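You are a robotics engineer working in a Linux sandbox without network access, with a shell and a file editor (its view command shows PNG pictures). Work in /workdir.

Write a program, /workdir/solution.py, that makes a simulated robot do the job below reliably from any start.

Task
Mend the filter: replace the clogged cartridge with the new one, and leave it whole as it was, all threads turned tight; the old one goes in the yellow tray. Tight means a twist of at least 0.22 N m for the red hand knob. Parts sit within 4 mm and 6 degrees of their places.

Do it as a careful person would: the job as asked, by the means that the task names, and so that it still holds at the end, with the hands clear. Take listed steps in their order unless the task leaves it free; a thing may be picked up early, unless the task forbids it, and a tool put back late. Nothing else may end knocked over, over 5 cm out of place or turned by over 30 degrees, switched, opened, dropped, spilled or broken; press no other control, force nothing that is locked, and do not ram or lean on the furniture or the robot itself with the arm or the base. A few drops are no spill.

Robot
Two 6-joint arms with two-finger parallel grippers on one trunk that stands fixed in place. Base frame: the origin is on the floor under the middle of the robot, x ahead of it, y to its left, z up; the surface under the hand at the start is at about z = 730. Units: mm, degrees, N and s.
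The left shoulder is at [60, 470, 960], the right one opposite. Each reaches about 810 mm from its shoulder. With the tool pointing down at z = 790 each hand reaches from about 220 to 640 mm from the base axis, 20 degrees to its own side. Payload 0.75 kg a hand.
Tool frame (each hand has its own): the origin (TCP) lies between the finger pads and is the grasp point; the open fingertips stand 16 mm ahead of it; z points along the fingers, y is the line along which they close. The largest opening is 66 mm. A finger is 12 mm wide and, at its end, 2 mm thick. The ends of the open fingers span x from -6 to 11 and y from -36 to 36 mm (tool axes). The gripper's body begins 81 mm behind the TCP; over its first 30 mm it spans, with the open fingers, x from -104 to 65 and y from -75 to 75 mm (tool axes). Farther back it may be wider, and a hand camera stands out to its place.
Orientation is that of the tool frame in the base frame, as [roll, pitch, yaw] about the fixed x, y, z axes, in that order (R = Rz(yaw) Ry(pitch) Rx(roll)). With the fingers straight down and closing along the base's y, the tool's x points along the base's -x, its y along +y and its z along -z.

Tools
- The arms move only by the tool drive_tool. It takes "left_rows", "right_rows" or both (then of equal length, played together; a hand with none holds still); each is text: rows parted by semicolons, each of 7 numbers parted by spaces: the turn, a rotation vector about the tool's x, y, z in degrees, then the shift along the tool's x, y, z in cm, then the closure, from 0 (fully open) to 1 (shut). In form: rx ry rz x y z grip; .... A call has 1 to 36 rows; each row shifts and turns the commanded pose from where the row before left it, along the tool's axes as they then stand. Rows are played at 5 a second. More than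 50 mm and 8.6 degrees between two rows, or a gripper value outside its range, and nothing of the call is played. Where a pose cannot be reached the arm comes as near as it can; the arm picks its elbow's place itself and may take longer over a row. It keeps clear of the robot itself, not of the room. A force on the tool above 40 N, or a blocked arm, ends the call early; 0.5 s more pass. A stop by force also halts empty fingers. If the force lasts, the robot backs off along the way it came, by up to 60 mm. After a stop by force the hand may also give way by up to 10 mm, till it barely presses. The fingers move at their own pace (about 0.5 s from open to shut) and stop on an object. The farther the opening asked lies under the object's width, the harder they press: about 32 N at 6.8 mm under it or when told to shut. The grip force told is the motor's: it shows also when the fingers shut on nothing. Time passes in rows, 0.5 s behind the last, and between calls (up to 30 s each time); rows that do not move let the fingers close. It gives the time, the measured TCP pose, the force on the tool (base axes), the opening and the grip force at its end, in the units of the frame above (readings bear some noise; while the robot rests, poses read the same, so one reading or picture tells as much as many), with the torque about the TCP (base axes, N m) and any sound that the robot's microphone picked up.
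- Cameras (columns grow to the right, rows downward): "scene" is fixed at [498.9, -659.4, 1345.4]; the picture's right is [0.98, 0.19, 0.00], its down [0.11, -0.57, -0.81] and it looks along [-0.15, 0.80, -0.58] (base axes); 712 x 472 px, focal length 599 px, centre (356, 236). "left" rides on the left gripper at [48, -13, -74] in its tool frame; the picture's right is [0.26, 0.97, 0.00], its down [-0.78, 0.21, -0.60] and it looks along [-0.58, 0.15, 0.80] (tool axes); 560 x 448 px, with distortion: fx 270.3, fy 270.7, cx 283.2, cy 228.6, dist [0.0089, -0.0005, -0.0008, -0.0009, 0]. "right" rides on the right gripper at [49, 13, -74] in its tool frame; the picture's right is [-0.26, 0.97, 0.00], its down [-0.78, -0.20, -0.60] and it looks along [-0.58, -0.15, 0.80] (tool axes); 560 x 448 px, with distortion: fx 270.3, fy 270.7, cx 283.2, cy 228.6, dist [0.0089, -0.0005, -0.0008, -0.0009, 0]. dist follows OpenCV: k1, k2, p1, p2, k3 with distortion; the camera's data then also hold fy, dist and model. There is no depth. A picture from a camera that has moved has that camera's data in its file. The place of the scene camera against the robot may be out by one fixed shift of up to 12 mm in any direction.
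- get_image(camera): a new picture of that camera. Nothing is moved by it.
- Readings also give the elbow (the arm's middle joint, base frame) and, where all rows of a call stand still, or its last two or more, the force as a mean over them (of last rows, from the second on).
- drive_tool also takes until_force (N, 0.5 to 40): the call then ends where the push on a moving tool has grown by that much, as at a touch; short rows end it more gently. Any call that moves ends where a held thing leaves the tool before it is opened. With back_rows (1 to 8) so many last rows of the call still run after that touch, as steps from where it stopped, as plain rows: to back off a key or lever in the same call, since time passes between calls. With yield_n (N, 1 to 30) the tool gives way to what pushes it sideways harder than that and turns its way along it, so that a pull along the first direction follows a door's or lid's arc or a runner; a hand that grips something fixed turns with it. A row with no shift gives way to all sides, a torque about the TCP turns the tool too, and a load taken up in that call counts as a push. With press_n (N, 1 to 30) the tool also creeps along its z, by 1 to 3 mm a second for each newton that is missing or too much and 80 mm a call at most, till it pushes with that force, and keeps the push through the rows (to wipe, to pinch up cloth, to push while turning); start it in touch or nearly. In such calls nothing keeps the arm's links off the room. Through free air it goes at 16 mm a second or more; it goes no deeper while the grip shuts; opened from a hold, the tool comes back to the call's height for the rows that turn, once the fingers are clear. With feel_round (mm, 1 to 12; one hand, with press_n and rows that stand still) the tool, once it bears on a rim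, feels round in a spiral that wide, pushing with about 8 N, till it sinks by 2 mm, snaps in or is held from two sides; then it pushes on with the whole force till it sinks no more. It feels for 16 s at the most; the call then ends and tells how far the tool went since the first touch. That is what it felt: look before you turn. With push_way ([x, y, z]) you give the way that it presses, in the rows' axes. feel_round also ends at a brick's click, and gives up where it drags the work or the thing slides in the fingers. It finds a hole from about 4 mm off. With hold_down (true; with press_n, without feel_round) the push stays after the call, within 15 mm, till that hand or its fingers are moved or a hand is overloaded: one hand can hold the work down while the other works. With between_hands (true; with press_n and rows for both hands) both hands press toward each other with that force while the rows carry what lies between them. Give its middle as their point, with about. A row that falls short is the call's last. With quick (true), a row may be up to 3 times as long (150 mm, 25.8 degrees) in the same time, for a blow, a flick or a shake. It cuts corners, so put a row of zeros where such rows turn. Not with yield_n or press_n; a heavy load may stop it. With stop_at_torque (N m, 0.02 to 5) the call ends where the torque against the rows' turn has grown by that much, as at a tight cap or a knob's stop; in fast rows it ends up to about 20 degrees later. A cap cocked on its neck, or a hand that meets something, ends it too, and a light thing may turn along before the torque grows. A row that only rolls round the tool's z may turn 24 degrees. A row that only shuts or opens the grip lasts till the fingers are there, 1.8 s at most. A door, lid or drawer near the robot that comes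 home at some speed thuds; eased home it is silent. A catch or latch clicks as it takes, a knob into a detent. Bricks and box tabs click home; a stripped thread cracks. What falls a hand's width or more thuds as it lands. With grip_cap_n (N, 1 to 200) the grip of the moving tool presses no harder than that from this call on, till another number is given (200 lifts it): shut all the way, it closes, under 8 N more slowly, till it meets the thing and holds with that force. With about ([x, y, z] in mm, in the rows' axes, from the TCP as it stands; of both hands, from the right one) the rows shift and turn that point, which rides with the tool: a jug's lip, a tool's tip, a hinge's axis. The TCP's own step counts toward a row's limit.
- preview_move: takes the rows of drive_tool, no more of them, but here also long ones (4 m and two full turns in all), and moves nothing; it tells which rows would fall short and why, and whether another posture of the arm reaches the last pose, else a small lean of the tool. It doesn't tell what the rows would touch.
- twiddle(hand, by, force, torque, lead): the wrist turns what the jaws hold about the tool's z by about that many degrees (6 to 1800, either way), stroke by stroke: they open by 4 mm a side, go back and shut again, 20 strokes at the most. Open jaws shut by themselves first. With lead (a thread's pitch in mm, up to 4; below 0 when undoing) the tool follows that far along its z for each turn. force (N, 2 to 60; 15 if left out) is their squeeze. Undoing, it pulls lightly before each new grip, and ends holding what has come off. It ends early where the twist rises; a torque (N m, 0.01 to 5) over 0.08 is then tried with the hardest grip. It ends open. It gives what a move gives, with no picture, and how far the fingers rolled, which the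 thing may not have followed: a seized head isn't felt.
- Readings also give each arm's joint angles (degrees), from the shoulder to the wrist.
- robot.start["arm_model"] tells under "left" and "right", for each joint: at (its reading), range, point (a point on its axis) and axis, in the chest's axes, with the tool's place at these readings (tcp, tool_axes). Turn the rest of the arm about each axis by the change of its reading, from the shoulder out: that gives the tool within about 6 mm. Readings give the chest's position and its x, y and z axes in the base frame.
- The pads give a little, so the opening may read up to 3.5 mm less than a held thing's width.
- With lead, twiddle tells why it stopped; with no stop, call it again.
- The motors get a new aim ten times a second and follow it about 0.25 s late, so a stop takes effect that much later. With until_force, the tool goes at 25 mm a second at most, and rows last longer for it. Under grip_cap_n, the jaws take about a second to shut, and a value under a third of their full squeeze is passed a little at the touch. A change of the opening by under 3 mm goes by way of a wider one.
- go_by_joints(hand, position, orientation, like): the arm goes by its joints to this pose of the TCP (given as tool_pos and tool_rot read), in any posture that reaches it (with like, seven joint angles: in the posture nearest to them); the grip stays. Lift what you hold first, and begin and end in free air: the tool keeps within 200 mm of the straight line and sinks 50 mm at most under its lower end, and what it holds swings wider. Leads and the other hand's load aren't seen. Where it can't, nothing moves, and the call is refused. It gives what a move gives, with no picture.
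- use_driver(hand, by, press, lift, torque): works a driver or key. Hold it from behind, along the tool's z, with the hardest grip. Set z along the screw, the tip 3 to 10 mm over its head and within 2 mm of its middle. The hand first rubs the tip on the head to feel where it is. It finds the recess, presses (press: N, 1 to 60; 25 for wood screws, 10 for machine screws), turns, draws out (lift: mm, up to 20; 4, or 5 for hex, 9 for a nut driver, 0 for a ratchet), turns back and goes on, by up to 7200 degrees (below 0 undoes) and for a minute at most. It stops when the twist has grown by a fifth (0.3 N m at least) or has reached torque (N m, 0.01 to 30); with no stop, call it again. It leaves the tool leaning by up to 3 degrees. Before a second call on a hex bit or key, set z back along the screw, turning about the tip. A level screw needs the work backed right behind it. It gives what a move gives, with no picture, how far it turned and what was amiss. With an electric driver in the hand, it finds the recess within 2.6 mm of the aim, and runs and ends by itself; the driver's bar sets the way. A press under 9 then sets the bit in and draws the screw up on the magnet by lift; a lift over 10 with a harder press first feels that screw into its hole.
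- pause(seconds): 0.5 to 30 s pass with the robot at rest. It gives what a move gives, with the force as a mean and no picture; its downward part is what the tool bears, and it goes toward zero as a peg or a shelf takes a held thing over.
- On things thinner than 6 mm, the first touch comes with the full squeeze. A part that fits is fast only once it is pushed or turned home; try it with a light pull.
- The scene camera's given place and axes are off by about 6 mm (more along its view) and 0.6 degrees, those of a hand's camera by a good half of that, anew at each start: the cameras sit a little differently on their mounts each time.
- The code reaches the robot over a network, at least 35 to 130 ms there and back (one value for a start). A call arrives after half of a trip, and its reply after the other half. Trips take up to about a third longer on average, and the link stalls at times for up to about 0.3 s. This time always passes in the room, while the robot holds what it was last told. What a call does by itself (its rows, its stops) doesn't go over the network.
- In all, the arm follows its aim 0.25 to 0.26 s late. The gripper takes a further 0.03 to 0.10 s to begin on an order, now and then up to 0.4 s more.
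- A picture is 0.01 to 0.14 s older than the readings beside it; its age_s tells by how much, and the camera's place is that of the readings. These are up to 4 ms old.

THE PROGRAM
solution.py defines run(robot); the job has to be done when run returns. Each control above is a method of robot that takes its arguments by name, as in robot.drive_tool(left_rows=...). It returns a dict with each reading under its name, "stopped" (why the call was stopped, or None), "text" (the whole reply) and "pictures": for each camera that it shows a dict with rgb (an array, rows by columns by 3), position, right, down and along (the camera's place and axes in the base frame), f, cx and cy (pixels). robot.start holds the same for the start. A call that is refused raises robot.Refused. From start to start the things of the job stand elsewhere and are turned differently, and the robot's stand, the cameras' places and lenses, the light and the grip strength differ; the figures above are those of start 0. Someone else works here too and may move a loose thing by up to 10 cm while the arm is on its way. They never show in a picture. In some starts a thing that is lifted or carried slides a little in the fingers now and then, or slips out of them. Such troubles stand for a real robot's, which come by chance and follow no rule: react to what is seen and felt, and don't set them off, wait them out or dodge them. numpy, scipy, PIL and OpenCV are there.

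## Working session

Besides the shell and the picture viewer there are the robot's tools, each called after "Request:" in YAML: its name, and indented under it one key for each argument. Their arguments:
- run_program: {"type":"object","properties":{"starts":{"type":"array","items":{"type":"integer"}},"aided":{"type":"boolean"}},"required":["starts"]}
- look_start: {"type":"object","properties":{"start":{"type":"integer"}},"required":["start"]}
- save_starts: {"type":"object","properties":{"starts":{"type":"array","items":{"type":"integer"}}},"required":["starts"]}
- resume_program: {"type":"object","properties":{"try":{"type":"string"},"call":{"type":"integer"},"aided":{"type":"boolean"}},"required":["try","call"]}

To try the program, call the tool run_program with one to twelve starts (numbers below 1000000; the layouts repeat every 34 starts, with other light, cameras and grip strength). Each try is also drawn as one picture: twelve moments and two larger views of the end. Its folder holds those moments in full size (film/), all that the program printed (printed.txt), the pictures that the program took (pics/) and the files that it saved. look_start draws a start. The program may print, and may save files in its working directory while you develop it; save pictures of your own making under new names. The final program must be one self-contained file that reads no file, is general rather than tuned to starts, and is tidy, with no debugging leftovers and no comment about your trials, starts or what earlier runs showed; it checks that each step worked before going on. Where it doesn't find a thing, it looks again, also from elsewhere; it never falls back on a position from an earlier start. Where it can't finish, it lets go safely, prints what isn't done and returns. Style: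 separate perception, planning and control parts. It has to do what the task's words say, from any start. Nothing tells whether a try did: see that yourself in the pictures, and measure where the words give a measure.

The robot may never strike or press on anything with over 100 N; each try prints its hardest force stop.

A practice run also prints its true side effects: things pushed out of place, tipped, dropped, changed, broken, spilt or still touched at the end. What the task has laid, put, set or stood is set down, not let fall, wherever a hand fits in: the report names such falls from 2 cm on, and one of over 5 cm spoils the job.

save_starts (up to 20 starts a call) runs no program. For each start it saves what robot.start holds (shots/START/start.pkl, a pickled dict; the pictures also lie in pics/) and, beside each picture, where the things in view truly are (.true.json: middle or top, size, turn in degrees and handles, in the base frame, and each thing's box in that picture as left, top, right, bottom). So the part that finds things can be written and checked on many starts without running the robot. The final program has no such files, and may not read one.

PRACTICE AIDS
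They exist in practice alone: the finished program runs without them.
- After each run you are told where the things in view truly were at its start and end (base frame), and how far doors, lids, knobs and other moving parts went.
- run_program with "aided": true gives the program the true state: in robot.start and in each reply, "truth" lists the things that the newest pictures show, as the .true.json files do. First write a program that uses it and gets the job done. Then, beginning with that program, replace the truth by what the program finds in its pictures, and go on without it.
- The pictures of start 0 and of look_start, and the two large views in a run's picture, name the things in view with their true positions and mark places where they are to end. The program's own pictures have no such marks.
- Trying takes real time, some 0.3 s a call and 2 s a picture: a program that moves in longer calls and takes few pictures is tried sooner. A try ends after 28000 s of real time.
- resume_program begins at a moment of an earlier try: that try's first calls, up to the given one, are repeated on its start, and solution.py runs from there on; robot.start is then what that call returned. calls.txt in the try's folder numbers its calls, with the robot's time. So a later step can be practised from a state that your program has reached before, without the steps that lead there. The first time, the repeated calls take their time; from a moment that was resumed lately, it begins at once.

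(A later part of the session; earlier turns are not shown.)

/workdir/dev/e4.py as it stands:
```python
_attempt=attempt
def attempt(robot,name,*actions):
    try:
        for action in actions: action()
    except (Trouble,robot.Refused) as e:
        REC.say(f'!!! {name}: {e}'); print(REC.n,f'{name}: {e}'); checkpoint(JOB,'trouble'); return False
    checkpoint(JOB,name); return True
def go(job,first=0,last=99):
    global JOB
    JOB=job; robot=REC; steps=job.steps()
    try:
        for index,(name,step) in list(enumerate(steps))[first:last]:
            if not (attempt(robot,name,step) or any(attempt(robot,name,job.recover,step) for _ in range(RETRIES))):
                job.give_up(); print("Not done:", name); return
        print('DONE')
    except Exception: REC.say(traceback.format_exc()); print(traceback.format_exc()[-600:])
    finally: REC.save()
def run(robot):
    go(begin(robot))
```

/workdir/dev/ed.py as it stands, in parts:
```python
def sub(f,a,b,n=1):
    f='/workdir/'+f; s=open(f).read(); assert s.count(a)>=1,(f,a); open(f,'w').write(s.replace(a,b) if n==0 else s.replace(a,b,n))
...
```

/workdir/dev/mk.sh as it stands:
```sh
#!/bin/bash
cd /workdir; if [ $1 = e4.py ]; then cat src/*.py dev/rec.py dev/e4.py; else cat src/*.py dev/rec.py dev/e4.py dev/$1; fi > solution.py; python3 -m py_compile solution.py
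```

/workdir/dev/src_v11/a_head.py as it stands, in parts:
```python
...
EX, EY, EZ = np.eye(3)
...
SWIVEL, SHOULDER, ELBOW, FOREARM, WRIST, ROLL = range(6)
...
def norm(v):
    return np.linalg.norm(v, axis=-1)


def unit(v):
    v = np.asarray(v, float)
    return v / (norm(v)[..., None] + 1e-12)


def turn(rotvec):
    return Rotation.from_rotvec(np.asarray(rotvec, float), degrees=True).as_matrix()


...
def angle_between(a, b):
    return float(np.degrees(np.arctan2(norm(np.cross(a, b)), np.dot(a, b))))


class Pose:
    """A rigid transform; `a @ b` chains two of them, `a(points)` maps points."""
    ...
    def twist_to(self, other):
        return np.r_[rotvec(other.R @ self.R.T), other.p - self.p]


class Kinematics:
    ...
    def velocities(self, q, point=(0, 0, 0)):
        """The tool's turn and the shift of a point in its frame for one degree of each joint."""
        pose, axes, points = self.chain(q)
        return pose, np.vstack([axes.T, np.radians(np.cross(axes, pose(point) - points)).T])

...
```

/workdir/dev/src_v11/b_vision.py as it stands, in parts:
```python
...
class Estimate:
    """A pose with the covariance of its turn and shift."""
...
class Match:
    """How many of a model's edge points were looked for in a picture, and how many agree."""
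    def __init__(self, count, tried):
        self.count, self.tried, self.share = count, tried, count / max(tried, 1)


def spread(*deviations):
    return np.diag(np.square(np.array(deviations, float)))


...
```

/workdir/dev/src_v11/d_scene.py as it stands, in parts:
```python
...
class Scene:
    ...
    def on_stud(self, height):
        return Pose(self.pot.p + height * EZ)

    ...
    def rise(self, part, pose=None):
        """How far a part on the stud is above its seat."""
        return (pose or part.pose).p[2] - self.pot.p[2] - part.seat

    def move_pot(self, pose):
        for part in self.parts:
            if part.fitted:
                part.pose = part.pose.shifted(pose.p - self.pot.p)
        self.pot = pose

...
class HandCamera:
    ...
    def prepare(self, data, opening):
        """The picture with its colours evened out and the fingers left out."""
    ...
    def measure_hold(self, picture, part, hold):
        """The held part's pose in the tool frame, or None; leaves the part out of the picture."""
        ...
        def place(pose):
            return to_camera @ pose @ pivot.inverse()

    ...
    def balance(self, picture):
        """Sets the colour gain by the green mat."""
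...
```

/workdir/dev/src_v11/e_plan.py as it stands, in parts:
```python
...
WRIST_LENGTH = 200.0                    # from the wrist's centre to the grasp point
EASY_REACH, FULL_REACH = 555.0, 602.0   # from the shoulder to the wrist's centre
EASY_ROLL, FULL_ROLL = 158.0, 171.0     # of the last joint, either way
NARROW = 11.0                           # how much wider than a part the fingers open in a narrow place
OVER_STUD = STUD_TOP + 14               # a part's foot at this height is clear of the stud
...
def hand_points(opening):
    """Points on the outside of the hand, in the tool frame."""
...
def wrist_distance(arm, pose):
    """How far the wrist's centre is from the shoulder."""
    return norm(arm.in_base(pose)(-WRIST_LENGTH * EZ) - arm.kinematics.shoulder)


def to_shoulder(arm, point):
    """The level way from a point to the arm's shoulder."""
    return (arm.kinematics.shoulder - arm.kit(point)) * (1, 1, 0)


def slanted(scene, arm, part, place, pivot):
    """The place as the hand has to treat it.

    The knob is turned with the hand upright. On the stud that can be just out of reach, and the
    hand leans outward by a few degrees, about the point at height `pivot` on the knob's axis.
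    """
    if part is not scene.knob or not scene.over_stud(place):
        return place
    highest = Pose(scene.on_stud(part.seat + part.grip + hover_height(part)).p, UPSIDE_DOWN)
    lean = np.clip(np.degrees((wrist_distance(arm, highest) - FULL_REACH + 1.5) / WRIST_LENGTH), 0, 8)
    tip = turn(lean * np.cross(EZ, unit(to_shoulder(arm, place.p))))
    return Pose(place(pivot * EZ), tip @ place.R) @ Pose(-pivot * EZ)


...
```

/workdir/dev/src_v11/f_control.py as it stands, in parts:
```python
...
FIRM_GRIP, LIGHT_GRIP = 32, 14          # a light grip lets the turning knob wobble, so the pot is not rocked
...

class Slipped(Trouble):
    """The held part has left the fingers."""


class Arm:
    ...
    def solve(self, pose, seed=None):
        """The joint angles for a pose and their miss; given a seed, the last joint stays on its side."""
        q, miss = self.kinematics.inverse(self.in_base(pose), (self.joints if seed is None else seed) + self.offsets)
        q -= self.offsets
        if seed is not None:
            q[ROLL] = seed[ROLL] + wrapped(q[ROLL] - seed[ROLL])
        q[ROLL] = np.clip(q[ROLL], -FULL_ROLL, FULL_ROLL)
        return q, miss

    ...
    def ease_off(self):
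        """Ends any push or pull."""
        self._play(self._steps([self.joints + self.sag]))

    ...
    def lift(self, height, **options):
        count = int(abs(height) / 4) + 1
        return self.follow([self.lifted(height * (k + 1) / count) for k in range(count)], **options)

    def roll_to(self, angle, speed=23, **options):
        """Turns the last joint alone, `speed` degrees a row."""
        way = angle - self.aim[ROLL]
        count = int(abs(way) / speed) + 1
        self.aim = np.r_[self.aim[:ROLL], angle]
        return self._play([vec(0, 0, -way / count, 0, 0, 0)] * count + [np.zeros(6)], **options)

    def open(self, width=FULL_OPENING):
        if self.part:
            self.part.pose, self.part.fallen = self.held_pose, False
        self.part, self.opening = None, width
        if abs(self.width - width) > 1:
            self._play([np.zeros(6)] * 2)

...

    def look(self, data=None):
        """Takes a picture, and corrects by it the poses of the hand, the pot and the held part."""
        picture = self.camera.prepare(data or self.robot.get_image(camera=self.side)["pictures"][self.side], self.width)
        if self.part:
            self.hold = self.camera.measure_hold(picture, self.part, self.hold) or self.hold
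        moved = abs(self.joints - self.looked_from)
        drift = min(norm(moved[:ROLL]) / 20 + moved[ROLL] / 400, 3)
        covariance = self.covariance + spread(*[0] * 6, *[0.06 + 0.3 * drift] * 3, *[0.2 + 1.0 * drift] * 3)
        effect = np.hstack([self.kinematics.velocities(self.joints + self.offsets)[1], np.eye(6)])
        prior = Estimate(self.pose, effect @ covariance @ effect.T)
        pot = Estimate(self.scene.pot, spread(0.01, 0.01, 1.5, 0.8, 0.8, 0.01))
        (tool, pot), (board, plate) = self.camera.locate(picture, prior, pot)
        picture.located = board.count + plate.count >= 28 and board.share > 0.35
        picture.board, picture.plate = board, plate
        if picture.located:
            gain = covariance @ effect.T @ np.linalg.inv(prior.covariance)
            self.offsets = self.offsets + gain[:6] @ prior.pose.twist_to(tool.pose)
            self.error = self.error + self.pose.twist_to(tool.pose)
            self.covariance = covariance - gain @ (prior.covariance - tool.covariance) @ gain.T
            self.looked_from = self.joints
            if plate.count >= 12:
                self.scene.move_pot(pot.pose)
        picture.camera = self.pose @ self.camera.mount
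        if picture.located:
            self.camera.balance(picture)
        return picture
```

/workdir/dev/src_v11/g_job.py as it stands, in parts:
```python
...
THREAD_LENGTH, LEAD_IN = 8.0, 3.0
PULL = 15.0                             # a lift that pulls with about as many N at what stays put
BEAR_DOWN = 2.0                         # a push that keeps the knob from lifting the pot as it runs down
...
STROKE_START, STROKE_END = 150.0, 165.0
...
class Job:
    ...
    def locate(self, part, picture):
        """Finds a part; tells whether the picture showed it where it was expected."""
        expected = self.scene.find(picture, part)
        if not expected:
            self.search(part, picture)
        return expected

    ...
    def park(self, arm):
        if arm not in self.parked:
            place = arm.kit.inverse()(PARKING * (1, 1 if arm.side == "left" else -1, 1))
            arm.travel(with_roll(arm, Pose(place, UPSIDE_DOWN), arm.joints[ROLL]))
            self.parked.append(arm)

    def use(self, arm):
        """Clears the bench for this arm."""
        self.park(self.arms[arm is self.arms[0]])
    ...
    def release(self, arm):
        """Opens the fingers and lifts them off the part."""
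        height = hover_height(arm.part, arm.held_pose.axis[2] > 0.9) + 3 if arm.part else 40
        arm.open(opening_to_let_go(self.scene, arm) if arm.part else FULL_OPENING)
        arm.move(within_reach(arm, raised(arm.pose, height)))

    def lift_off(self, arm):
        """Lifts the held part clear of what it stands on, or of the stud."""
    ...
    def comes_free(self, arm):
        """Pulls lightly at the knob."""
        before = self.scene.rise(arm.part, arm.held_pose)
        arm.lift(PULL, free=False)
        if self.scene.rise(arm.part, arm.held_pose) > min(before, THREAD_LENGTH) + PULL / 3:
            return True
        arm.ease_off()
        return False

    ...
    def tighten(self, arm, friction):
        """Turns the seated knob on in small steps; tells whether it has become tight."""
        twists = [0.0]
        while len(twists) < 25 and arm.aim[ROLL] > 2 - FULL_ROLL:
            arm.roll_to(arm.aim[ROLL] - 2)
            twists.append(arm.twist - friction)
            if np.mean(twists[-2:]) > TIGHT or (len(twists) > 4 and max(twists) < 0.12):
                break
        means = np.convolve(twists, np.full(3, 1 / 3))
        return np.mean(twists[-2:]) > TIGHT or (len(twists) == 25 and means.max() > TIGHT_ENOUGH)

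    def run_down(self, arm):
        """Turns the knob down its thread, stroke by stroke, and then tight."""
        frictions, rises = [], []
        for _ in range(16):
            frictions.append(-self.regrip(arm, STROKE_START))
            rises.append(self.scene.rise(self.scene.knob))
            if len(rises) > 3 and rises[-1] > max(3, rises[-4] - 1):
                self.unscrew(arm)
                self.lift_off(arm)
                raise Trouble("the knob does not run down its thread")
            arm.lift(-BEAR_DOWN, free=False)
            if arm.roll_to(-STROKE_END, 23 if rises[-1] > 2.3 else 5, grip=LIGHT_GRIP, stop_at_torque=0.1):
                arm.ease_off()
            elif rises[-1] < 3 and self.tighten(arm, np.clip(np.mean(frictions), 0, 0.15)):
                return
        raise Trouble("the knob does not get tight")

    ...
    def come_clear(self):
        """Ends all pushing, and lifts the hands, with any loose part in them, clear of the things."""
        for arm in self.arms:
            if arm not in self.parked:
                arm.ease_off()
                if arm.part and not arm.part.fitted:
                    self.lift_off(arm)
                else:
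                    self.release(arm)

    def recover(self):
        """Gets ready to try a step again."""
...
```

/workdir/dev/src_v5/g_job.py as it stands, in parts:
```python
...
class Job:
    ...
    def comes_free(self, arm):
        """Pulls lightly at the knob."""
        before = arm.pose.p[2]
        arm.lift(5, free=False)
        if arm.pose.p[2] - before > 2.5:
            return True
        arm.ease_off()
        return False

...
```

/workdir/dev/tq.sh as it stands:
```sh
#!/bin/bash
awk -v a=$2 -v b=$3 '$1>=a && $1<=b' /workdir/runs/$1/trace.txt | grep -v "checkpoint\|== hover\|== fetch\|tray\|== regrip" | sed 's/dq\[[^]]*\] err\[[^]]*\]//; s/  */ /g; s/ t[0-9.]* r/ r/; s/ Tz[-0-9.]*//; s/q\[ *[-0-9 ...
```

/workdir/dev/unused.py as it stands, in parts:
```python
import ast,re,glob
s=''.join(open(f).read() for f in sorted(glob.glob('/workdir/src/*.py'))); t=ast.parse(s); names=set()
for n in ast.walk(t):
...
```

```bash
cd /workdir && cat dev/ed.py && python3 - <<'E'
exec(open('/workdir/dev/ed.py').read())
import re
def rep(f,a,b):
    s=open('/workdir/src/'+f).read(); assert s.count(a)==1,(f,a,s.count(a)); open('/workdir/src/'+f,'w').write(s.replace(a,b))
rep('b_vision.py','''        self.count, self.tried, self.share = count, tried, count / max(tried, 1)
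''','''        self.count, self.tried, self.share = count, tried, count / max(tried, 1)

    def __add__(self, other):
        return Match(self.count + other.count, self.tried + other.tried)
''')
rep('e_plan.py','''EASY_REACH, FULL_REACH = 555.0, 602.0   # from the shoulder to the wrist's centre
''','''EASY_REACH, FULL_REACH = 555.0, 602.0   # from the shoulder to the wrist's centre
CALM_REACH = 595.0                      # likewise; an elbow that is nearly straight can begin to swing
''')
rep('e_plan.py','''def slanted(scene, arm, part, place, pivot):''','''def outward_lean(arm, pose, reach, most):
    """The turn of a hand about its grasp point, by `most` degrees at most, that brings its wrist within reach."""
    lean = np.clip(np.degrees((wrist_distance(arm, pose) - reach) / WRIST_LENGTH), 0, most)
    return turn(lean * np.cross(EZ, unit(to_shoulder(arm, pose.p))))


def slanted(scene, arm, part, place, pivot):''')
rep('e_plan.py','''    lean = np.clip(np.degrees((wrist_distance(arm, highest) - FULL_REACH + 1.5) / WRIST_LENGTH), 0, 8)
    tip = turn(lean * np.cross(EZ, unit(to_shoulder(arm, place.p))))
    return Pose(place(pivot * EZ), tip @ place.R) @ Pose(-pivot * EZ)''','''    return Pose(place(pivot * EZ), outward_lean(arm, highest, FULL_REACH - 1.5, 8) @ place.R) @ Pose(-pivot * EZ)''')
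rep('f_control.py','''        """The joint angles for a pose and their miss; given a seed, the last joint stays on its side."""
''','''        """The joint angles for a pose and their miss; given a seed, the last joint stays on its side.

        Near its full reach the hand leans outward a little, so that the elbow stays bent.
        """
        pose = Pose(pose.p, outward_lean(self, pose, CALM_REACH, 3) @ pose.R)
''')
s=open('src/f_control.py').read(); i=s.index('    def look(self')
s=s[:i]+'''    def _fix(self, picture, angle, shift):
        """What a picture tells of the hand and the pot if the hand may have drifted by this angle and shift."""
        covariance = self.covariance + spread(*[0] * 6, *[angle] * 3, *[shift] * 3)
        effect = np.hstack([self.kinematics.velocities(self.joints + self.offsets)[1], np.eye(6)])
        prior = Estimate(self.pose, effect @ covariance @ effect.T)
        pot = Estimate(self.scene.pot, spread(0.01, 0.01, 1.5, 0.8, 0.8, 0.01))
        (tool, pot), (board, plate) = self.camera.locate(picture, prior, pot)
        gain = covariance @ effect.T @ np.linalg.inv(prior.covariance)
        offsets = self.offsets + gain[:6] @ prior.pose.twist_to(tool.pose)
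        covariance = covariance - gain @ (prior.covariance - tool.covariance) @ gain.T
        return Fix(tool.pose, pot.pose, offsets, covariance, board, plate, board + plate)

    def look(self, data=None):
        """Takes a picture, and corrects by it the poses of the hand, the pot and the held part."""
        picture = self.camera.prepare(data or self.robot.get_image(camera=self.side)["pictures"][self.side], self.width)
        if self.part:
            self.hold = self.camera.measure_hold(picture, self.part, self.hold) or self.hold
        moved = abs(self.joints - self.looked_from)
        drift = min(norm(moved[:ROLL]) / 20 + moved[ROLL] / 400, 3)
        fix = self._fix(picture, 0.06 + 0.3 * drift, 0.2 + drift)
        if fix.both.tried >= 45 and fix.both.share < 0.6:
            wide = self._fix(picture, 3, 10)
            fix = wide if wide.both.count >= 45 and wide.both.share > 0.75 else fix
        picture.located = fix.both.count >= 28 and fix.board.share > 0.35
        picture.board, picture.plate = fix.board, fix.plate
        if picture.located:
            self.offsets, self.covariance, self.looked_from = fix.offsets, fix.covariance, self.joints
            self.error = self.error + self.pose.twist_to(fix.tool)
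            if fix.plate.count >= 12:
                self.scene.move_pot(fix.pot)
        picture.camera = self.pose @ self.camera.mount
        if picture.located:
            self.camera.balance(picture)
        return picture


'''
s=s.replace('''

class Slipped(Trouble):''','''
# What a picture tells: the poses of tool and pot, the joints' offsets, and the Matches of board, plate and both.
Fix = namedtuple("Fix", "tool pot offsets covariance board plate both")


class Slipped(Trouble):''')
open('src/f_control.py','w').write(s)
rep('g_job.py','''        before = self.scene.rise(arm.part, arm.held_pose)
        arm.lift(PULL, free=False)
        if self.scene.rise(arm.part, arm.held_pose) > min(before, THREAD_LENGTH) + PULL / 3:
''','''        before = arm.pose.p[2]
        arm.lift(PULL, free=False)
        if arm.pose.p[2] > before + PULL / 5:
''')
rep('g_job.py','''        twists = [0.0]
        while len''','''        fingertips = arm.pose(hand_points(round(arm.width)))[:, 2].min()
        if fingertips < self.scene.on_stud(arm.part.seat).p[2] + 1:     # rubbing on the hood would pass for a twist
            return False
        twists = [0.0]
        while len''')
rep('g_job.py','''            arm.lift(-BEAR_DOWN, free=False)
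            if arm.roll_to(-STROKE_END, 23 if rises[-1] > 2.3 else 5, grip=LIGHT_GRIP, stop_at_torque=0.1):''','''            seating = rises[-1] < 2.3
            if seating and angle_between(arm.pose.axis, -EZ) < 2.5:     # a slanted hand would slide down the knob
                arm.lift(-BEAR_DOWN, free=False)
            if arm.roll_to(-STROKE_END, 5 if seating else 23, grip=LIGHT_GRIP, stop_at_torque=0.1):''')
E
tail -5 dev/src_v11/f_control.py | cat -A | cut -c1-50; grep -n "picture.board" dev/final.sh; cat dev/final.sh; grep -n "THREAD_LENGTH" src/*.py; sed -n 1,60p dev/mock.py
```

```text
def sub(f,a,b,n=1):
    f='/workdir/'+f; s=open(f).read(); assert s.count(a)>=1,(f,a); open(f,'w').write(s.replace(a,b) if n==0 else s.replace(a,b,n))
def cut(f,a,b,new):
    f='/workdir/'+f; s=open(f).read(); i=s.index(a); j=s.index(b,i) if b else len(s); open(f,'w').write(s[:i]+new+s[j:])
        if picture.located:$
            self.camera.balance(picture)$
        return picture$
$
$
2:cd /workdir; cat src/*.py | grep -v 'picture.board, picture.plate = board, plate' > solution.py; python3 -m py_compile solution.py && awk 'length>120' solution.py | wc -l
#!/bin/bash
cd /workdir; cat src/*.py | grep -v 'picture.board, picture.plate = board, plate' > solution.py; python3 -m py_compile solution.py && awk 'length>120' solution.py | wc -l
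src/g_job.py:7:THREAD_LENGTH, LEAD_IN = 8.0, 3.0
src/g_job.py:319:            if self.scene.rise(knob, arm.held_pose) > THREAD_LENGTH - 3 and self.comes_free(arm):
"""planning-only check of the job on all layouts: the arms teleport, vision is the truth"""
exec(open('/workdir/dev/lib.py').read())
import json,time
class R: pass
class Pic: located=True
def _play(self,steps,**o):
    self.joints=self.aim.copy(); self.read=self.kinematics.forward(self.joints)
    self.width=2*self.part.head.radius-1 if self.part else self.opening; self.rows=getattr(self,'rows',0)+len(steps)+3; return True
Arm._play=_play
JOINT_SAG*=0; JOINT_SLACK*=0
Arm.look=lambda self,data=None: Pic()
def _grip(self,part):
    self.opening=2*part.head.radius-12; self.part=part; self.hold=self.pose.inverse()@part.pose; self.width=2*part.head.radius-1; return True
Arm.grip=_grip
def _find(self,p,part):
    if part.fitted: part.pose=Pose(self.on_stud(part.seat).p,part.pose.R)
    return True
Scene.find=Scene.follow=_find
Job.search=lambda self,part,p: None
Scene.find_tray=lambda self,p: True
Job.unscrew=lambda self,arm: None
Job.comes_free=lambda self,arm: False
Job.run_down=lambda self,arm: None
Scene.find_pot=lambda self,p: True
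Scene.find_stud=lambda self,p: self.on_stud(0)
def _st(self,arm):
    self.bring_over_stud(arm); self.thread_on(arm,0*EZ,1,8); arm.roll_to(-STROKE_END); arm.move(aligned(arm.pose,arm.hold,self.scene.on_stud(arm.part.seat))); arm.part.fitted=True
Job.start_thread=_st
OUT=[]
_sd=Job.set_down
def sd(self,arm,place,*a,**k):
    p=plan_reach(self.scene,arm,arm.part,place,arm.hold,hover_height(arm.part)); OUT.append(f"{arm.side[0]}:{arm.part.name[:3]}->({place.p[0]:.0f},{place.p[1]:.0f}){'' if place.axis[2]>.9 else 't%.0f'%angle_between(place.axis,EZ)}c{p.cost if p else -1:.0f}"+(f"q{arm.solve(p.pose)[0][3:].round()}" if p and p.pose.axis[2]>-.9 else '')); _sd(self,arm,place,*a,**k)
Job.set_down=sd
_pk=Job.pick
def pk(self,arm,part,plan):
    OUT.append(f"{arm.side[0]}^{part.name[:3]}{np.degrees(np.arctan2(plan.hold.axis[0],-plan.hold.axis[2])):.0f} c{plan.cost:.0f}"+(f" lean{np.degrees(np.arctan2(plan.hold.axis[0],-plan.hold.axis[2])):.0f} yz{plan.pose.R[2,1]:.2f} q{arm.solve(plan.pose)[0][3:].round()}" if not part.upright else '')); return _pk(self,arm,part,plan)
Job.pick=pk
def setup(s):
    r=R(); r.start=st=pickle.load(open(f'/workdir/shots/{s}/start.pkl','rb')); T={}
    for c in ('scene','left','right'):
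        for t in json.load(open(f'/workdir/shots/{s}/pics/000_{c}.true.json'))['things']:
            if 'centre' in t: T[t['name']]=t
    P=vec(*T['filter kit board']['centre'][:2],0)+(10,0,0); j=Job(r); n=T['new cartridge']
    for a in j.arms: a.kit=Pose(P)
    j.scene.stand=STAND_EDGE-P
    Rn=turn((n['yaw']+90)*EZ)@turn(n['tilt']*EY)
    if n['tilt'] and Rn[:2,2]@(vec(*n['centre'])-P)[:2]<0: Rn=Rn@UPSIDE_DOWN
    j.scene.new.pose=Pose(vec(*n['centre'])-P-Rn@(42.5*EZ),Rn)
    j.near=min(j.arms,key=lambda a:norm(to_shoulder(a,0*EZ))+20*(a.side=='left'))
    return j,P
if __name__=='__main__':
  for s in [int(a) for a in sys.argv[1:]] or range(34):
    j,P=setup(s); OUT.clear(); t0=time.time()
    try:
        for name,step in j.steps()[1:]: step()
    except Trouble as e: OUT.append(f'!!! {name}: {e}')
    print(s,P[:2],j.near.side,*OUT,f'{time.time()-t0:.1f}s rows',sum(getattr(a,'rows',0) for a in j.arms),flush=True)
```

```bash
cd /workdir && sed -i "s/picture.board, picture.plate = board, plate/picture.board, picture.plate = /" dev/final.sh && dev/final.sh && (OMP_NUM_THREADS=1 timeout 560 python3 dev/mock.py 2>&1 | awk '{print $1, ($0 ~ /!!!/ ? $0 : "ok"), $NF}' | tr '\n' ';'); dev/mk.sh e4.py
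```

```text
0
0 ok 845;1 ok 1049;2 ok 903;3 ok 904;4 ok 1112;5 ok 908;6 ok 858;7 ok 972;8 ok 1010;9 ok 854;10 ok 964;11 ok 871;12 ok 835;13 ok 807;14 ok 904;15 ok 857;16 ok 888;17 ok 875;18 ok 854;19 ok 897;20 ok 855;21 ok 807;22 ok 853;23 ok 884;24 ok 890;25 ok 860;26 ok 834;27 ok 818;28 ok 837;29 ok 907;30 ok 893;31 ok 814;32 ok 790;33 ok 791;
```

Request:
run_program:
  starts: [363,357,352,416,424,438,417,434]

```text
start 363: the program ran to its end; ended at 460 s after 233 calls; force stops 0; side effects: none; picture: runs/041_start363/film.png
truly, at the start (base frame, mm): new cartridge middle [534.0, -232.0, 784.0], turned 77.0 degrees; filter hood middle [470.0, 50.0, 834.0], turned -90.0 degrees; red hand knob middle [470.0, 50.0, 885.0], turned -90.0 degrees; clogged cartridge middle [470.0, 50.0, 804.0], turned -90.0 degrees; yellow tray top [470.0, 295.0, 746.0], turned -90.0 degrees; yellow tray middle [470.0, 295.0, 757.0], turned -90.0 degrees; dust filter pot middle [470.0, 50.0, 813.0], turned -90.0 degrees; filter kit board middle [460.0, 50.0, 736.0], turned -90.0 degrees
truly, at the end (base frame, mm): new cartridge middle [471.0, 51.0, 804.0], turned 64.0 degrees; filter hood middle [470.0, 51.0, 834.0], turned -87.0 degrees; red hand knob middle [470.0, 51.0, 885.0], turned 47.0 degrees; clogged cartridge middle [471.0, 294.0, 788.0], turned -70.0 degrees; yellow tray top [470.0, 295.0, 746.0], turned -90.0 degrees; dust filter pot middle [470.0, 51.0, 813.0], turned -90.0 degrees; yellow tray middle [470.0, 295.0, 757.0], turned -90.0 degrees; filter kit board middle [460.0, 50.0, 736.0], turned -90.0 degrees; blue mailer left inner wall middle [165.0, -686.0, 731.0], turned to 0.0 degrees (shut 90.0, open 0.0)
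truly, parts that move: blue mailer left inner wall turns from 90 (shut) to 0 (open) degrees: 0 at the start, 0 to 0 on the way, 0 at the end
107 fit the new cartridge: the new cartridge slipped out of the fingers
DONE

start 357: the program ran to its end; ended at 488 s after 243 calls; force stops 1, the hardest at 45 N; side effects: none; picture: runs/041_start357/film.png
truly, at the start (base frame, mm): new cartridge middle [435.0, -290.0, 784.0], turned -153.0 degrees; filter hood middle [420.0, 0.0, 834.0], turned -90.0 degrees; red hand knob middle [420.0, 0.0, 885.0], turned -90.0 degrees; clogged cartridge middle [420.0, 0.0, 804.0], turned -90.0 degrees; yellow tray top [420.0, 245.0, 746.0], turned -90.0 degrees; yellow tray middle [420.0, 245.0, 757.0], turned -90.0 degrees; dust filter pot middle [420.0, 0.0, 813.0], turned -90.0 degrees; filter kit board middle [410.0, 0.0, 736.0], turned -90.0 degrees
truly, at the end (base frame, mm): new cartridge middle [421.0, 1.0, 804.0], turned -113.0 degrees; filter hood middle [421.0, 0.0, 834.0], turned -92.0 degrees; red hand knob middle [420.0, 0.0, 885.0], turned 111.0 degrees; clogged cartridge middle [419.0, 242.0, 788.0], turned -69.0 degrees; yellow tray top [420.0, 245.0, 746.0], turned -90.0 degrees; dust filter pot middle [420.0, 0.0, 813.0], turned -90.0 degrees; yellow tray middle [420.0, 245.0, 757.0], turned -90.0 degrees; filter kit board middle [410.0, 0.0, 736.0], turned -90.0 degrees; spindle leaflet middle [524.0, 730.0, 863.0], turned -90.0 degrees
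DONE

start 352: the program ran to its end; ended at 428 s after 227 calls; force stops 0; side effects: none; picture: runs/041_start352/film.png
truly, at the start (base frame, mm): new cartridge middle [386.0, -215.0, 784.0], turned 148.0 degrees; filter hood middle [420.0, 0.0, 834.0], turned -90.0 degrees; red hand knob middle [420.0, 0.0, 885.0], turned -90.0 degrees; clogged cartridge middle [420.0, 0.0, 804.0], turned -90.0 degrees; yellow tray top [420.0, 245.0, 746.0], turned -90.0 degrees; yellow tray middle [420.0, 245.0, 757.0], turned -90.0 degrees; dust filter pot middle [420.0, 0.0, 813.0], turned -90.0 degrees; filter kit board middle [410.0, 0.0, 736.0], turned -90.0 degrees
truly, at the end (base frame, mm): new cartridge middle [420.0, 1.0, 804.0], turned -167.0 degrees; filter hood middle [420.0, 0.0, 834.0], turned -46.0 degrees; red hand knob middle [419.0, 0.0, 885.0], turned -139.0 degrees; clogged cartridge middle [422.0, 243.0, 788.0], turned -91.0 degrees; yellow tray top [420.0, 245.0, 746.0], turned -90.0 degrees; dust filter pot middle [419.0, 0.0, 813.0], turned -90.0 degrees; yellow tray middle [420.0, 245.0, 757.0], turned -90.0 degrees; filter kit board middle [410.0, 0.0, 736.0], turned -90.0 degrees; spindle leaflet middle [523.0, 730.0, 863.0], turned -90.0 degrees
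130 fit the hood: the hood slipped out of the fingers
DONE

start 416: the program ran to its end; ended at 492 s after 251 calls; force stops 0; side effects: none; picture: runs/041_start416/film.png
truly, at the start (base frame, mm): new cartridge middle [647.0, -208.0, 756.0], turned 90.0 degrees; filter hood middle [470.0, 50.0, 834.0], turned -90.0 degrees; red hand knob middle [470.0, 50.0, 885.0], turned -90.0 degrees; clogged cartridge middle [470.0, 50.0, 804.0], turned -90.0 degrees; yellow tray top [470.0, 295.0, 746.0], turned -90.0 degrees; dust filter pot middle [470.0, 50.0, 813.0], turned -90.0 degrees; filter kit board middle [460.0, 50.0, 736.0], turned -90.0 degrees; yellow tray middle [470.0, 295.0, 757.0], turned -90.0 degrees
truly, at the end (base frame, mm): new cartridge middle [470.0, 50.0, 804.0], turned 150.0 degrees; filter hood middle [471.0, 50.0, 834.0], turned -86.0 degrees; red hand knob middle [471.0, 50.0, 885.0], turned 31.0 degrees; clogged cartridge middle [471.0, 294.0, 788.0], turned -66.0 degrees; yellow tray top [470.0, 295.0, 746.0], turned -90.0 degrees; dust filter pot middle [471.0, 50.0, 813.0], turned -90.0 degrees; yellow tray middle [470.0, 295.0, 757.0], turned -90.0 degrees; filter kit board middle [460.0, 50.0, 736.0], turned -90.0 degrees
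truly, parts that move: blue mailer left inner wall turns from 90 (shut) to 0 (open) degrees: 0 at the start, 0 to 0 on the way, 0 at the end; blue mailer left wall top turns from 90 (shut) to 0 (open) degrees: 0 at the start, 0 to 0 on the way, 0 at the end
DONE

start 424: the program ran to its end; ended at 445 s after 227 calls; force stops 0; side effects: none; picture: runs/041_start424/film.png
truly, at the start (base frame, mm): new cartridge middle [519.0, -154.0, 784.0], turned 152.0 degrees; filter hood middle [470.0, 50.0, 834.0], turned -90.0 degrees; red hand knob middle [470.0, 50.0, 885.0], turned -90.0 degrees; clogged cartridge middle [470.0, 50.0, 804.0], turned -90.0 degrees; yellow tray top [470.0, 295.0, 746.0], turned -90.0 degrees; yellow tray middle [470.0, 295.0, 757.0], turned -90.0 degrees; dust filter pot middle [470.0, 50.0, 813.0], turned -90.0 degrees; filter kit board middle [460.0, 50.0, 736.0], turned -90.0 degrees
truly, at the end (base frame, mm): new cartridge middle [472.0, 49.0, 804.0], turned 155.0 degrees; filter hood middle [471.0, 49.0, 834.0], turned -79.0 degrees; red hand knob middle [470.0, 50.0, 885.0], turned 158.0 degrees; clogged cartridge middle [470.0, 294.0, 788.0], turned -60.0 degrees; yellow tray top [470.0, 295.0, 746.0], turned -90.0 degrees; dust filter pot middle [470.0, 50.0, 813.0], turned -90.0 degrees; filter kit board middle [460.0, 50.0, 736.0], turned -90.0 degrees; pad carton middle [165.0, -580.0, 738.0], turned -86.0 degrees; yellow tray middle [470.0, 295.0, 757.0], turned -90.0 degrees; blue mailer left inner wall middle [165.0, -686.0, 731.0], turned to 0.0 degrees (shut 90.0, open 0.0)
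truly, parts that move: blue mailer left inner wall turns from 90 (shut) to 0 (open) degrees: 0 at the start, 0 to 0 on the way, 0 at the end
DONE

start 438: the program ran to its end; ended at 483 s after 230 calls; force stops 0; side effects: none; picture: runs/041_start438/film.png
truly, at the start (base frame, mm): new cartridge middle [495.0, -81.0, 784.0], turned -167.0 degrees; filter hood middle [470.0, 50.0, 834.0], turned -90.0 degrees; red hand knob middle [470.0, 50.0, 885.0], turned -90.0 degrees; clogged cartridge middle [470.0, 50.0, 804.0], turned -90.0 degrees; yellow tray top [470.0, 295.0, 746.0], turned -90.0 degrees; dust filter pot middle [470.0, 50.0, 813.0], turned -90.0 degrees; filter kit board middle [460.0, 50.0, 736.0], turned -90.0 degrees; yellow tray middle [470.0, 295.0, 757.0], turned -90.0 degrees
truly, at the end (base frame, mm): new cartridge middle [471.0, 49.0, 804.0], turned 109.0 degrees; filter hood middle [471.0, 49.0, 834.0], turned -79.0 degrees; red hand knob middle [471.0, 49.0, 885.0], turned 157.0 degrees; clogged cartridge middle [472.0, 292.0, 788.0], turned -59.0 degrees; yellow tray top [470.0, 295.0, 746.0], turned -90.0 degrees; dust filter pot middle [471.0, 49.0, 813.0], turned -90.0 degrees; yellow tray middle [470.0, 295.0, 757.0], turned -90.0 degrees; pad carton middle [165.0, -580.0, 738.0], turned -86.0 degrees; filter kit board middle [460.0, 50.0, 736.0], turned -90.0 degrees; blue mailer left inner wall middle [165.0, -686.0, 731.0], turned to 0.0 degrees (shut 90.0, open 0.0)
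truly, parts that move: blue mailer left inner wall turns from 90 (shut) to 0 (open) degrees: 0 at the start, 0 to 0 on the way, 0 at the end; blue mailer left wall top turns from 90 (shut) to 0 (open) degrees: 0 at the start, 0 to 0 on the way, 0 at the end
DONE

start 417: the program ran to its end; ended at 433 s after 221 calls; force stops 0; side effects: none; picture: runs/041_start417/film.png
truly, at the start (base frame, mm): new cartridge middle [330.0, -152.0, 784.0], turned -132.0 degrees; filter hood middle [420.0, 0.0, 834.0], turned -90.0 degrees; red hand knob middle [420.0, 0.0, 885.0], turned -90.0 degrees; clogged cartridge middle [420.0, 0.0, 804.0], turned -90.0 degrees; yellow tray top [420.0, 245.0, 746.0], turned -90.0 degrees; dust filter pot middle [420.0, 0.0, 813.0], turned -90.0 degrees; filter kit board middle [410.0, 0.0, 736.0], turned -90.0 degrees; yellow tray middle [420.0, 245.0, 757.0], turned -90.0 degrees
truly, at the end (base frame, mm): new cartridge middle [421.0, 2.0, 804.0], turned -111.0 degrees; filter hood middle [421.0, 2.0, 834.0], turned -93.0 degrees; red hand knob middle [420.0, 1.0, 885.0], turned -127.0 degrees; clogged cartridge middle [421.0, 243.0, 788.0], turned -105.0 degrees; yellow tray top [420.0, 245.0, 746.0], turned -90.0 degrees; dust filter pot middle [420.0, 1.0, 813.0], turned -90.0 degrees; yellow tray middle [420.0, 245.0, 757.0], turned -90.0 degrees; filter kit board middle [410.0, 0.0, 736.0], turned -90.0 degrees; spindle leaflet middle [524.0, 730.0, 863.0], turned -90.0 degrees
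81 put the old cartridge in the tray: the old cartridge slipped out of the fingers
92 put the old cartridge in the tray: the old cartridge slipped out of the fingers
DONE

start 434: the program ran to its end; ended at 420 s after 211 calls; force stops 0; side effects: none; picture: runs/041_start434/film.png
truly, at the start (base frame, mm): new cartridge middle [384.0, -208.0, 784.0], turned 51.0 degrees; filter hood middle [420.0, 0.0, 834.0], turned -90.0 degrees; red hand knob middle [420.0, 0.0, 885.0], turned -90.0 degrees; clogged cartridge middle [420.0, 0.0, 804.0], turned -90.0 degrees; yellow tray top [420.0, 245.0, 746.0], turned -90.0 degrees; yellow tray middle [420.0, 245.0, 757.0], turned -90.0 degrees; dust filter pot middle [420.0, 0.0, 813.0], turned -90.0 degrees; filter kit board middle [410.0, 0.0, 736.0], turned -90.0 degrees
truly, at the end (base frame, mm): new cartridge middle [420.0, 2.0, 804.0], turned 80.0 degrees; filter hood middle [420.0, 2.0, 834.0], turned -93.0 degrees; red hand knob middle [420.0, 1.0, 885.0], turned -179.0 degrees; clogged cartridge middle [422.0, 245.0, 788.0], turned -90.0 degrees; yellow tray top [420.0, 245.0, 746.0], turned -90.0 degrees; dust filter pot middle [420.0, 1.0, 813.0], turned -90.0 degrees; yellow tray middle [420.0, 245.0, 757.0], turned -90.0 degrees; filter kit board middle [410.0, 0.0, 736.0], turned -90.0 degrees; gold trimming burr middle [335.0, 740.0, 773.0], turned -90.0 degrees; spindle leaflet middle [524.0, 730.0, 863.0], turned -90.0 degrees
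DONE
```

```bash
cd /workdir && python3 dev/st.py 041; grep -n "stopped" runs/041_start357/trace.txt | grep -v stop_at_torque | cut -c1-330
```

```text
041_start352 n226 el36 min30 unloc0 pot 0,1/0 0,1/0 0,0/0 -1,0/0 | k6.7 16>15 k5.7 10>11 k4.7 15>14 k3.3 11>10 k2.2 8>8 k1.1 7>7S T(22 20 23 31 36) end-0.5
041_start357 n242 el36 min32 unloc2 pot -1,-1/1 -1,0/1 -1,-1/0 0,-1/0 | k6.2 8>10 k5.4 10>10 k4.0 13>12 k3.1 12>10 k2.2 11>10 k0.7 7>8S T(17 24 29 24 11 19 11 17 28 30 32) end-0.6
041_start363 n232 el35 min29 unloc1 pot 0,0/0 0,1/0 0,1/0 0,1/0 | k6.2 12>12 k5.0 12>12 k3.9 13>14 k2.6 8>10 k1.6 10>12 k0.4 9>8S T(18 26 24 30 36 37) end0.1
041_start416 n250 el34 min30 unloc2 pot 0,0/0 0,0/0 -1,0/0 0,0/0 | k6.0 16>14 k5.1 10>12 k3.9 14>12 k3.1 11>11 k1.6 7>9 k0.4 11>10S T(17 17 23 22 30 30) end0.6
041_start417 n220 el35 min32 unloc4 pot 0,0/0 0,1/0 0,0/0 0,1/0 | k6.7 13>13 k5.7 16>14 k4.5 12>13 k3.5 13>11 k2.2 11>10 k1.1 10>8S T(16 32 33 33) end-0.8
041_start424 n226 el34 min31 unloc0 pot 0,0/0 0,0/0 -1,0/0 0,0/0 | k6.1 13>13 k5.0 13>12 k4.2 12>12 k2.4 12>11 k1.5 13>9 k0.5 6>4S T() k-0.1 8>8S T(20 17 28 25 31 33) end-0.1
041_start434 n210 el36 min32 unloc1 pot 0,0/0 -2,1/0 -1,0/0 -1,1/0 | k6.4 17>13 k5.2 12>12 k4.3 14>13 k3.0 9>9 k1.9 11>9 k0.7 10>8S T(20 24 27 35 28 40) end-1.0
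041_start438 n229 el35 min29 unloc0 pot 0,-1/0 0,0/0 0,0/0 0,0/0 | k6.1 15>14 k4.9 14>14 k3.7 10>10 k2.6 9>8 k1.5 9>9 k0.4 9>8S T(23 22 24 29 30 20 9 14 15 22 25 23 30 33) end0.4
110:71 r t150.1 r2 p[ -92.9 -222.2  758.6] q[ 45.9  27.6 115.8  -5.5  36.5  81. ] F[0.3 1.8 0.3] Tz0.06 w50.7 tilt[ 0.  -1.9]  stops so far: 1, the hardest at 45 N | stopped in row 1 (right hand): the force on the tool passed its limit at 45 N (the readings are from after the stop); the commanded pose is now the measured one
```

```bash
cd /workdir && dev/tq.sh 041_start357 66 74 170; python3 - <<'E'
import glob,re,numpy as np
# the push at the end of each set-down
res=[]
for f in sorted(glob.glob('runs/0[234]*/trace.txt')):
    r=f.split('/')[1]
    if r[:3] not in ('029','038','041'): continue
    L=open(f).read().split('\n'); on=None
    for line in L:
        if '== set_down' in line: on=[]; tz=float(line.split('[')[1].split(']')[0].split()[2])
        m=re.match(r'(\d+) ([lr]) t[\d.]+ r(\d+) p\[(.*?)\] q\[(.*?)\] F\[(.*?)\] Tz(\S+) w(\S+)( held\[(.*?)\])?',line)
        if m and on is not None:
            if m[10]: on.append((float(m[6].split()[2]),float(m[10].split()[2])-tz,float(m[8]),float(m[4].split()[2])))
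            else:
                if on: res.append((*on[-1],float(m[4].split()[2])-on[-1][3],float(m[6].split()[2]),r,m[1]))
                on=None
a=np.array([x[:6] for x in res]); k=(a[:,3]<775)
for name,s in (('knob',k),('other',~k)):
    print(name,s.sum(),'Fz',np.percentile(a[s,0],[0,10,50,90,100]).round(1),'dz',np.percentile(a[s,1],[0,10,50,90,100]).round(1),'drop on opening',np.percentile(a[s,4],[0,10,50,90,100]).round(1),'Fz after',np.percentile(a[s,5],[0,10,50,90,100]).round(1),'z after',np.percentile(a[s,3]+a[s,4],[0,10,50,90,100]).round(1))
E
```

```text
66 r r6 p[ -0.2 0. 914. ] q52.7,33.9 F[ 9.6 13.7 -0.1] w36.9 held[ 0.5 0.9 895.6][-0.9 -1.8] 
66 == lift_off right
67 r r3 p[ -0.6 0.9 911.4] q53.6,32.6 F[ -9.1 -12.3 -3. ] w36.9 held[ 0. 1.7 893.1][-0.6 -1.5] 
67 == stand_aside right 
67 == put right [ -90. -220. 742.]
68 r r26 p[ -89.7 -217.9 797.9] q21.1,116.6 F[1.5 0.2 0.2] w36.9 held[ -89.2 -218. 779.5][-0.6 -0.7] 
69 look r 1 b91/93 pl0/2 pot[-0.6 -0.6] y0.6 hold[ 0. -0. 0.] lean1.9,-0.0 mid[ -90.8 -218.9 791.6] 
69 == set_down right [ -90. -220. 742.]
70 r r9 p[ -91.4 -221.1 759.9] q27.4,115.9 F[-8.9 -7.3 21.8] w36.9 held[ -91.5 -221.3 741.8][0.3 0.5] 
71 r r2 p[ -92.9 -222.2 758.6] q27.6,115.8 F[0.3 1.8 0.3] w50.7 tilt[ 0. -1.9] stops so far: 1, the hardest at 45 N | stopped in row 1 (right hand): the force on the tool
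72 r r7 p[ -93.4 -222.2 795.7] q22.1,115.4 F[2.1 1.6 0.4] w65.7 tilt[-0.1 -2.1] stops so far: 1, the hardest at 45 N
73 look r 1 b139/141 pl0/0 pot[-0.6 -0.6] y0.6 
73 follow knob True [ -91.1 -220.4 753.9] tilt0 
73 == take_off hood
73 == pick right hood 
74 r r23 p[ -1.8 -2. 891.7] q47.1,49.3 F[-5. -6.1 -1.6] w65.7 tilt[9.7 4.5] stops so far: 1, the hardest at 45 N
knob 43 Fz [ 3.   4.5  9.6 17.2 21.8] dz [-1.7 -0.9  0.2  1.5  2.1] drop on opening [-5.8 -4.5 -1.6  0.2  0.3] Fz after [-0.8 -0.1  1.4  5.7  7.6] z after [751.1 757.4 761.9 767.3 769.2]
other 99 Fz [ 3.3  6.6 10.4 14.6 27.8] dz [-5.6 -1.3 -0.6  0.3 18.5] drop on opening [-7.7 -5.  -0.7  0.2  0.4] Fz after [-1.4 -0.4  1.5  7.  15.5] z after [794.7 807.6 814.5 817.7 835.7]
```

```bash
cd /workdir && python3 - <<'E'
exec(open('/workdir/dev/ed.py').read())
sub('src/g_job.py','''        """Opens the fingers and lifts them off the part."""
''','''        """Ends any push, opens the fingers and lifts them off the part."""
        arm.ease_off()
''')
sub('src/g_job.py','''            if arm not in self.parked:
                arm.ease_off()
                if arm.part and not arm.part.fitted:
                    self.lift_off(arm)
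                else:
                    self.release(arm)
''','''            if arm.part and not arm.part.fitted:
                arm.ease_off()
                self.lift_off(arm)
            elif arm not in self.parked:
                self.release(arm)
''')
E
grep -n "def come_clear" -A 12 src/g_job.py; grep -n "parked" src/g_job.py; dev/mk.sh e4.py
```

```text
454:    def come_clear(self):
455-        """Ends all pushing, and lifts the hands, with any loose part in them, clear of the things."""
456-        for arm in self.arms:
457-            if arm.part and not arm.part.fitted:
458-                arm.ease_off()
459-                self.lift_off(arm)
460-            elif arm not in self.parked:
461-                self.release(arm)
462-
463-    def recover(self):
464-        """Gets ready to try a step again."""
465-        if self.near is None:
466-            return
23:        self.near, self.parked = None, []
60:        arm = min(able, key=lambda arm: plans[arm].cost + 15 * (arm in self.parked))
96:        if arm not in self.parked:
99:            self.parked.append(arm)
104:        self.parked = [other for other in self.parked if other is not arm]
460:            elif arm not in self.parked:
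468:        for arm in [arm for arm in self.arms if arm not in self.parked][:1]:
```

```bash
cd /workdir && ls && wc -l src/*.py && cat dev/final.sh && cat dev/mk.sh
```

```text
__pycache__
dev
pics
runs
shots
solution.py
src
start0
   163 src/a_head.py
   282 src/b_vision.py
   115 src/c_models.py
   413 src/d_scene.py
   382 src/e_plan.py
   237 src/f_control.py
   507 src/g_job.py
  2099 total
#!/bin/bash
cd /workdir; cat src/*.py | grep -v 'picture.board, picture.plate = ' > solution.py; python3 -m py_compile solution.py && awk 'length>120' solution.py | wc -l
#!/bin/bash
cd /workdir; if [ $1 = e4.py ]; then cat src/*.py dev/rec.py dev/e4.py; else cat src/*.py dev/rec.py dev/e4.py dev/$1; fi > solution.py; python3 -m py_compile solution.py
```

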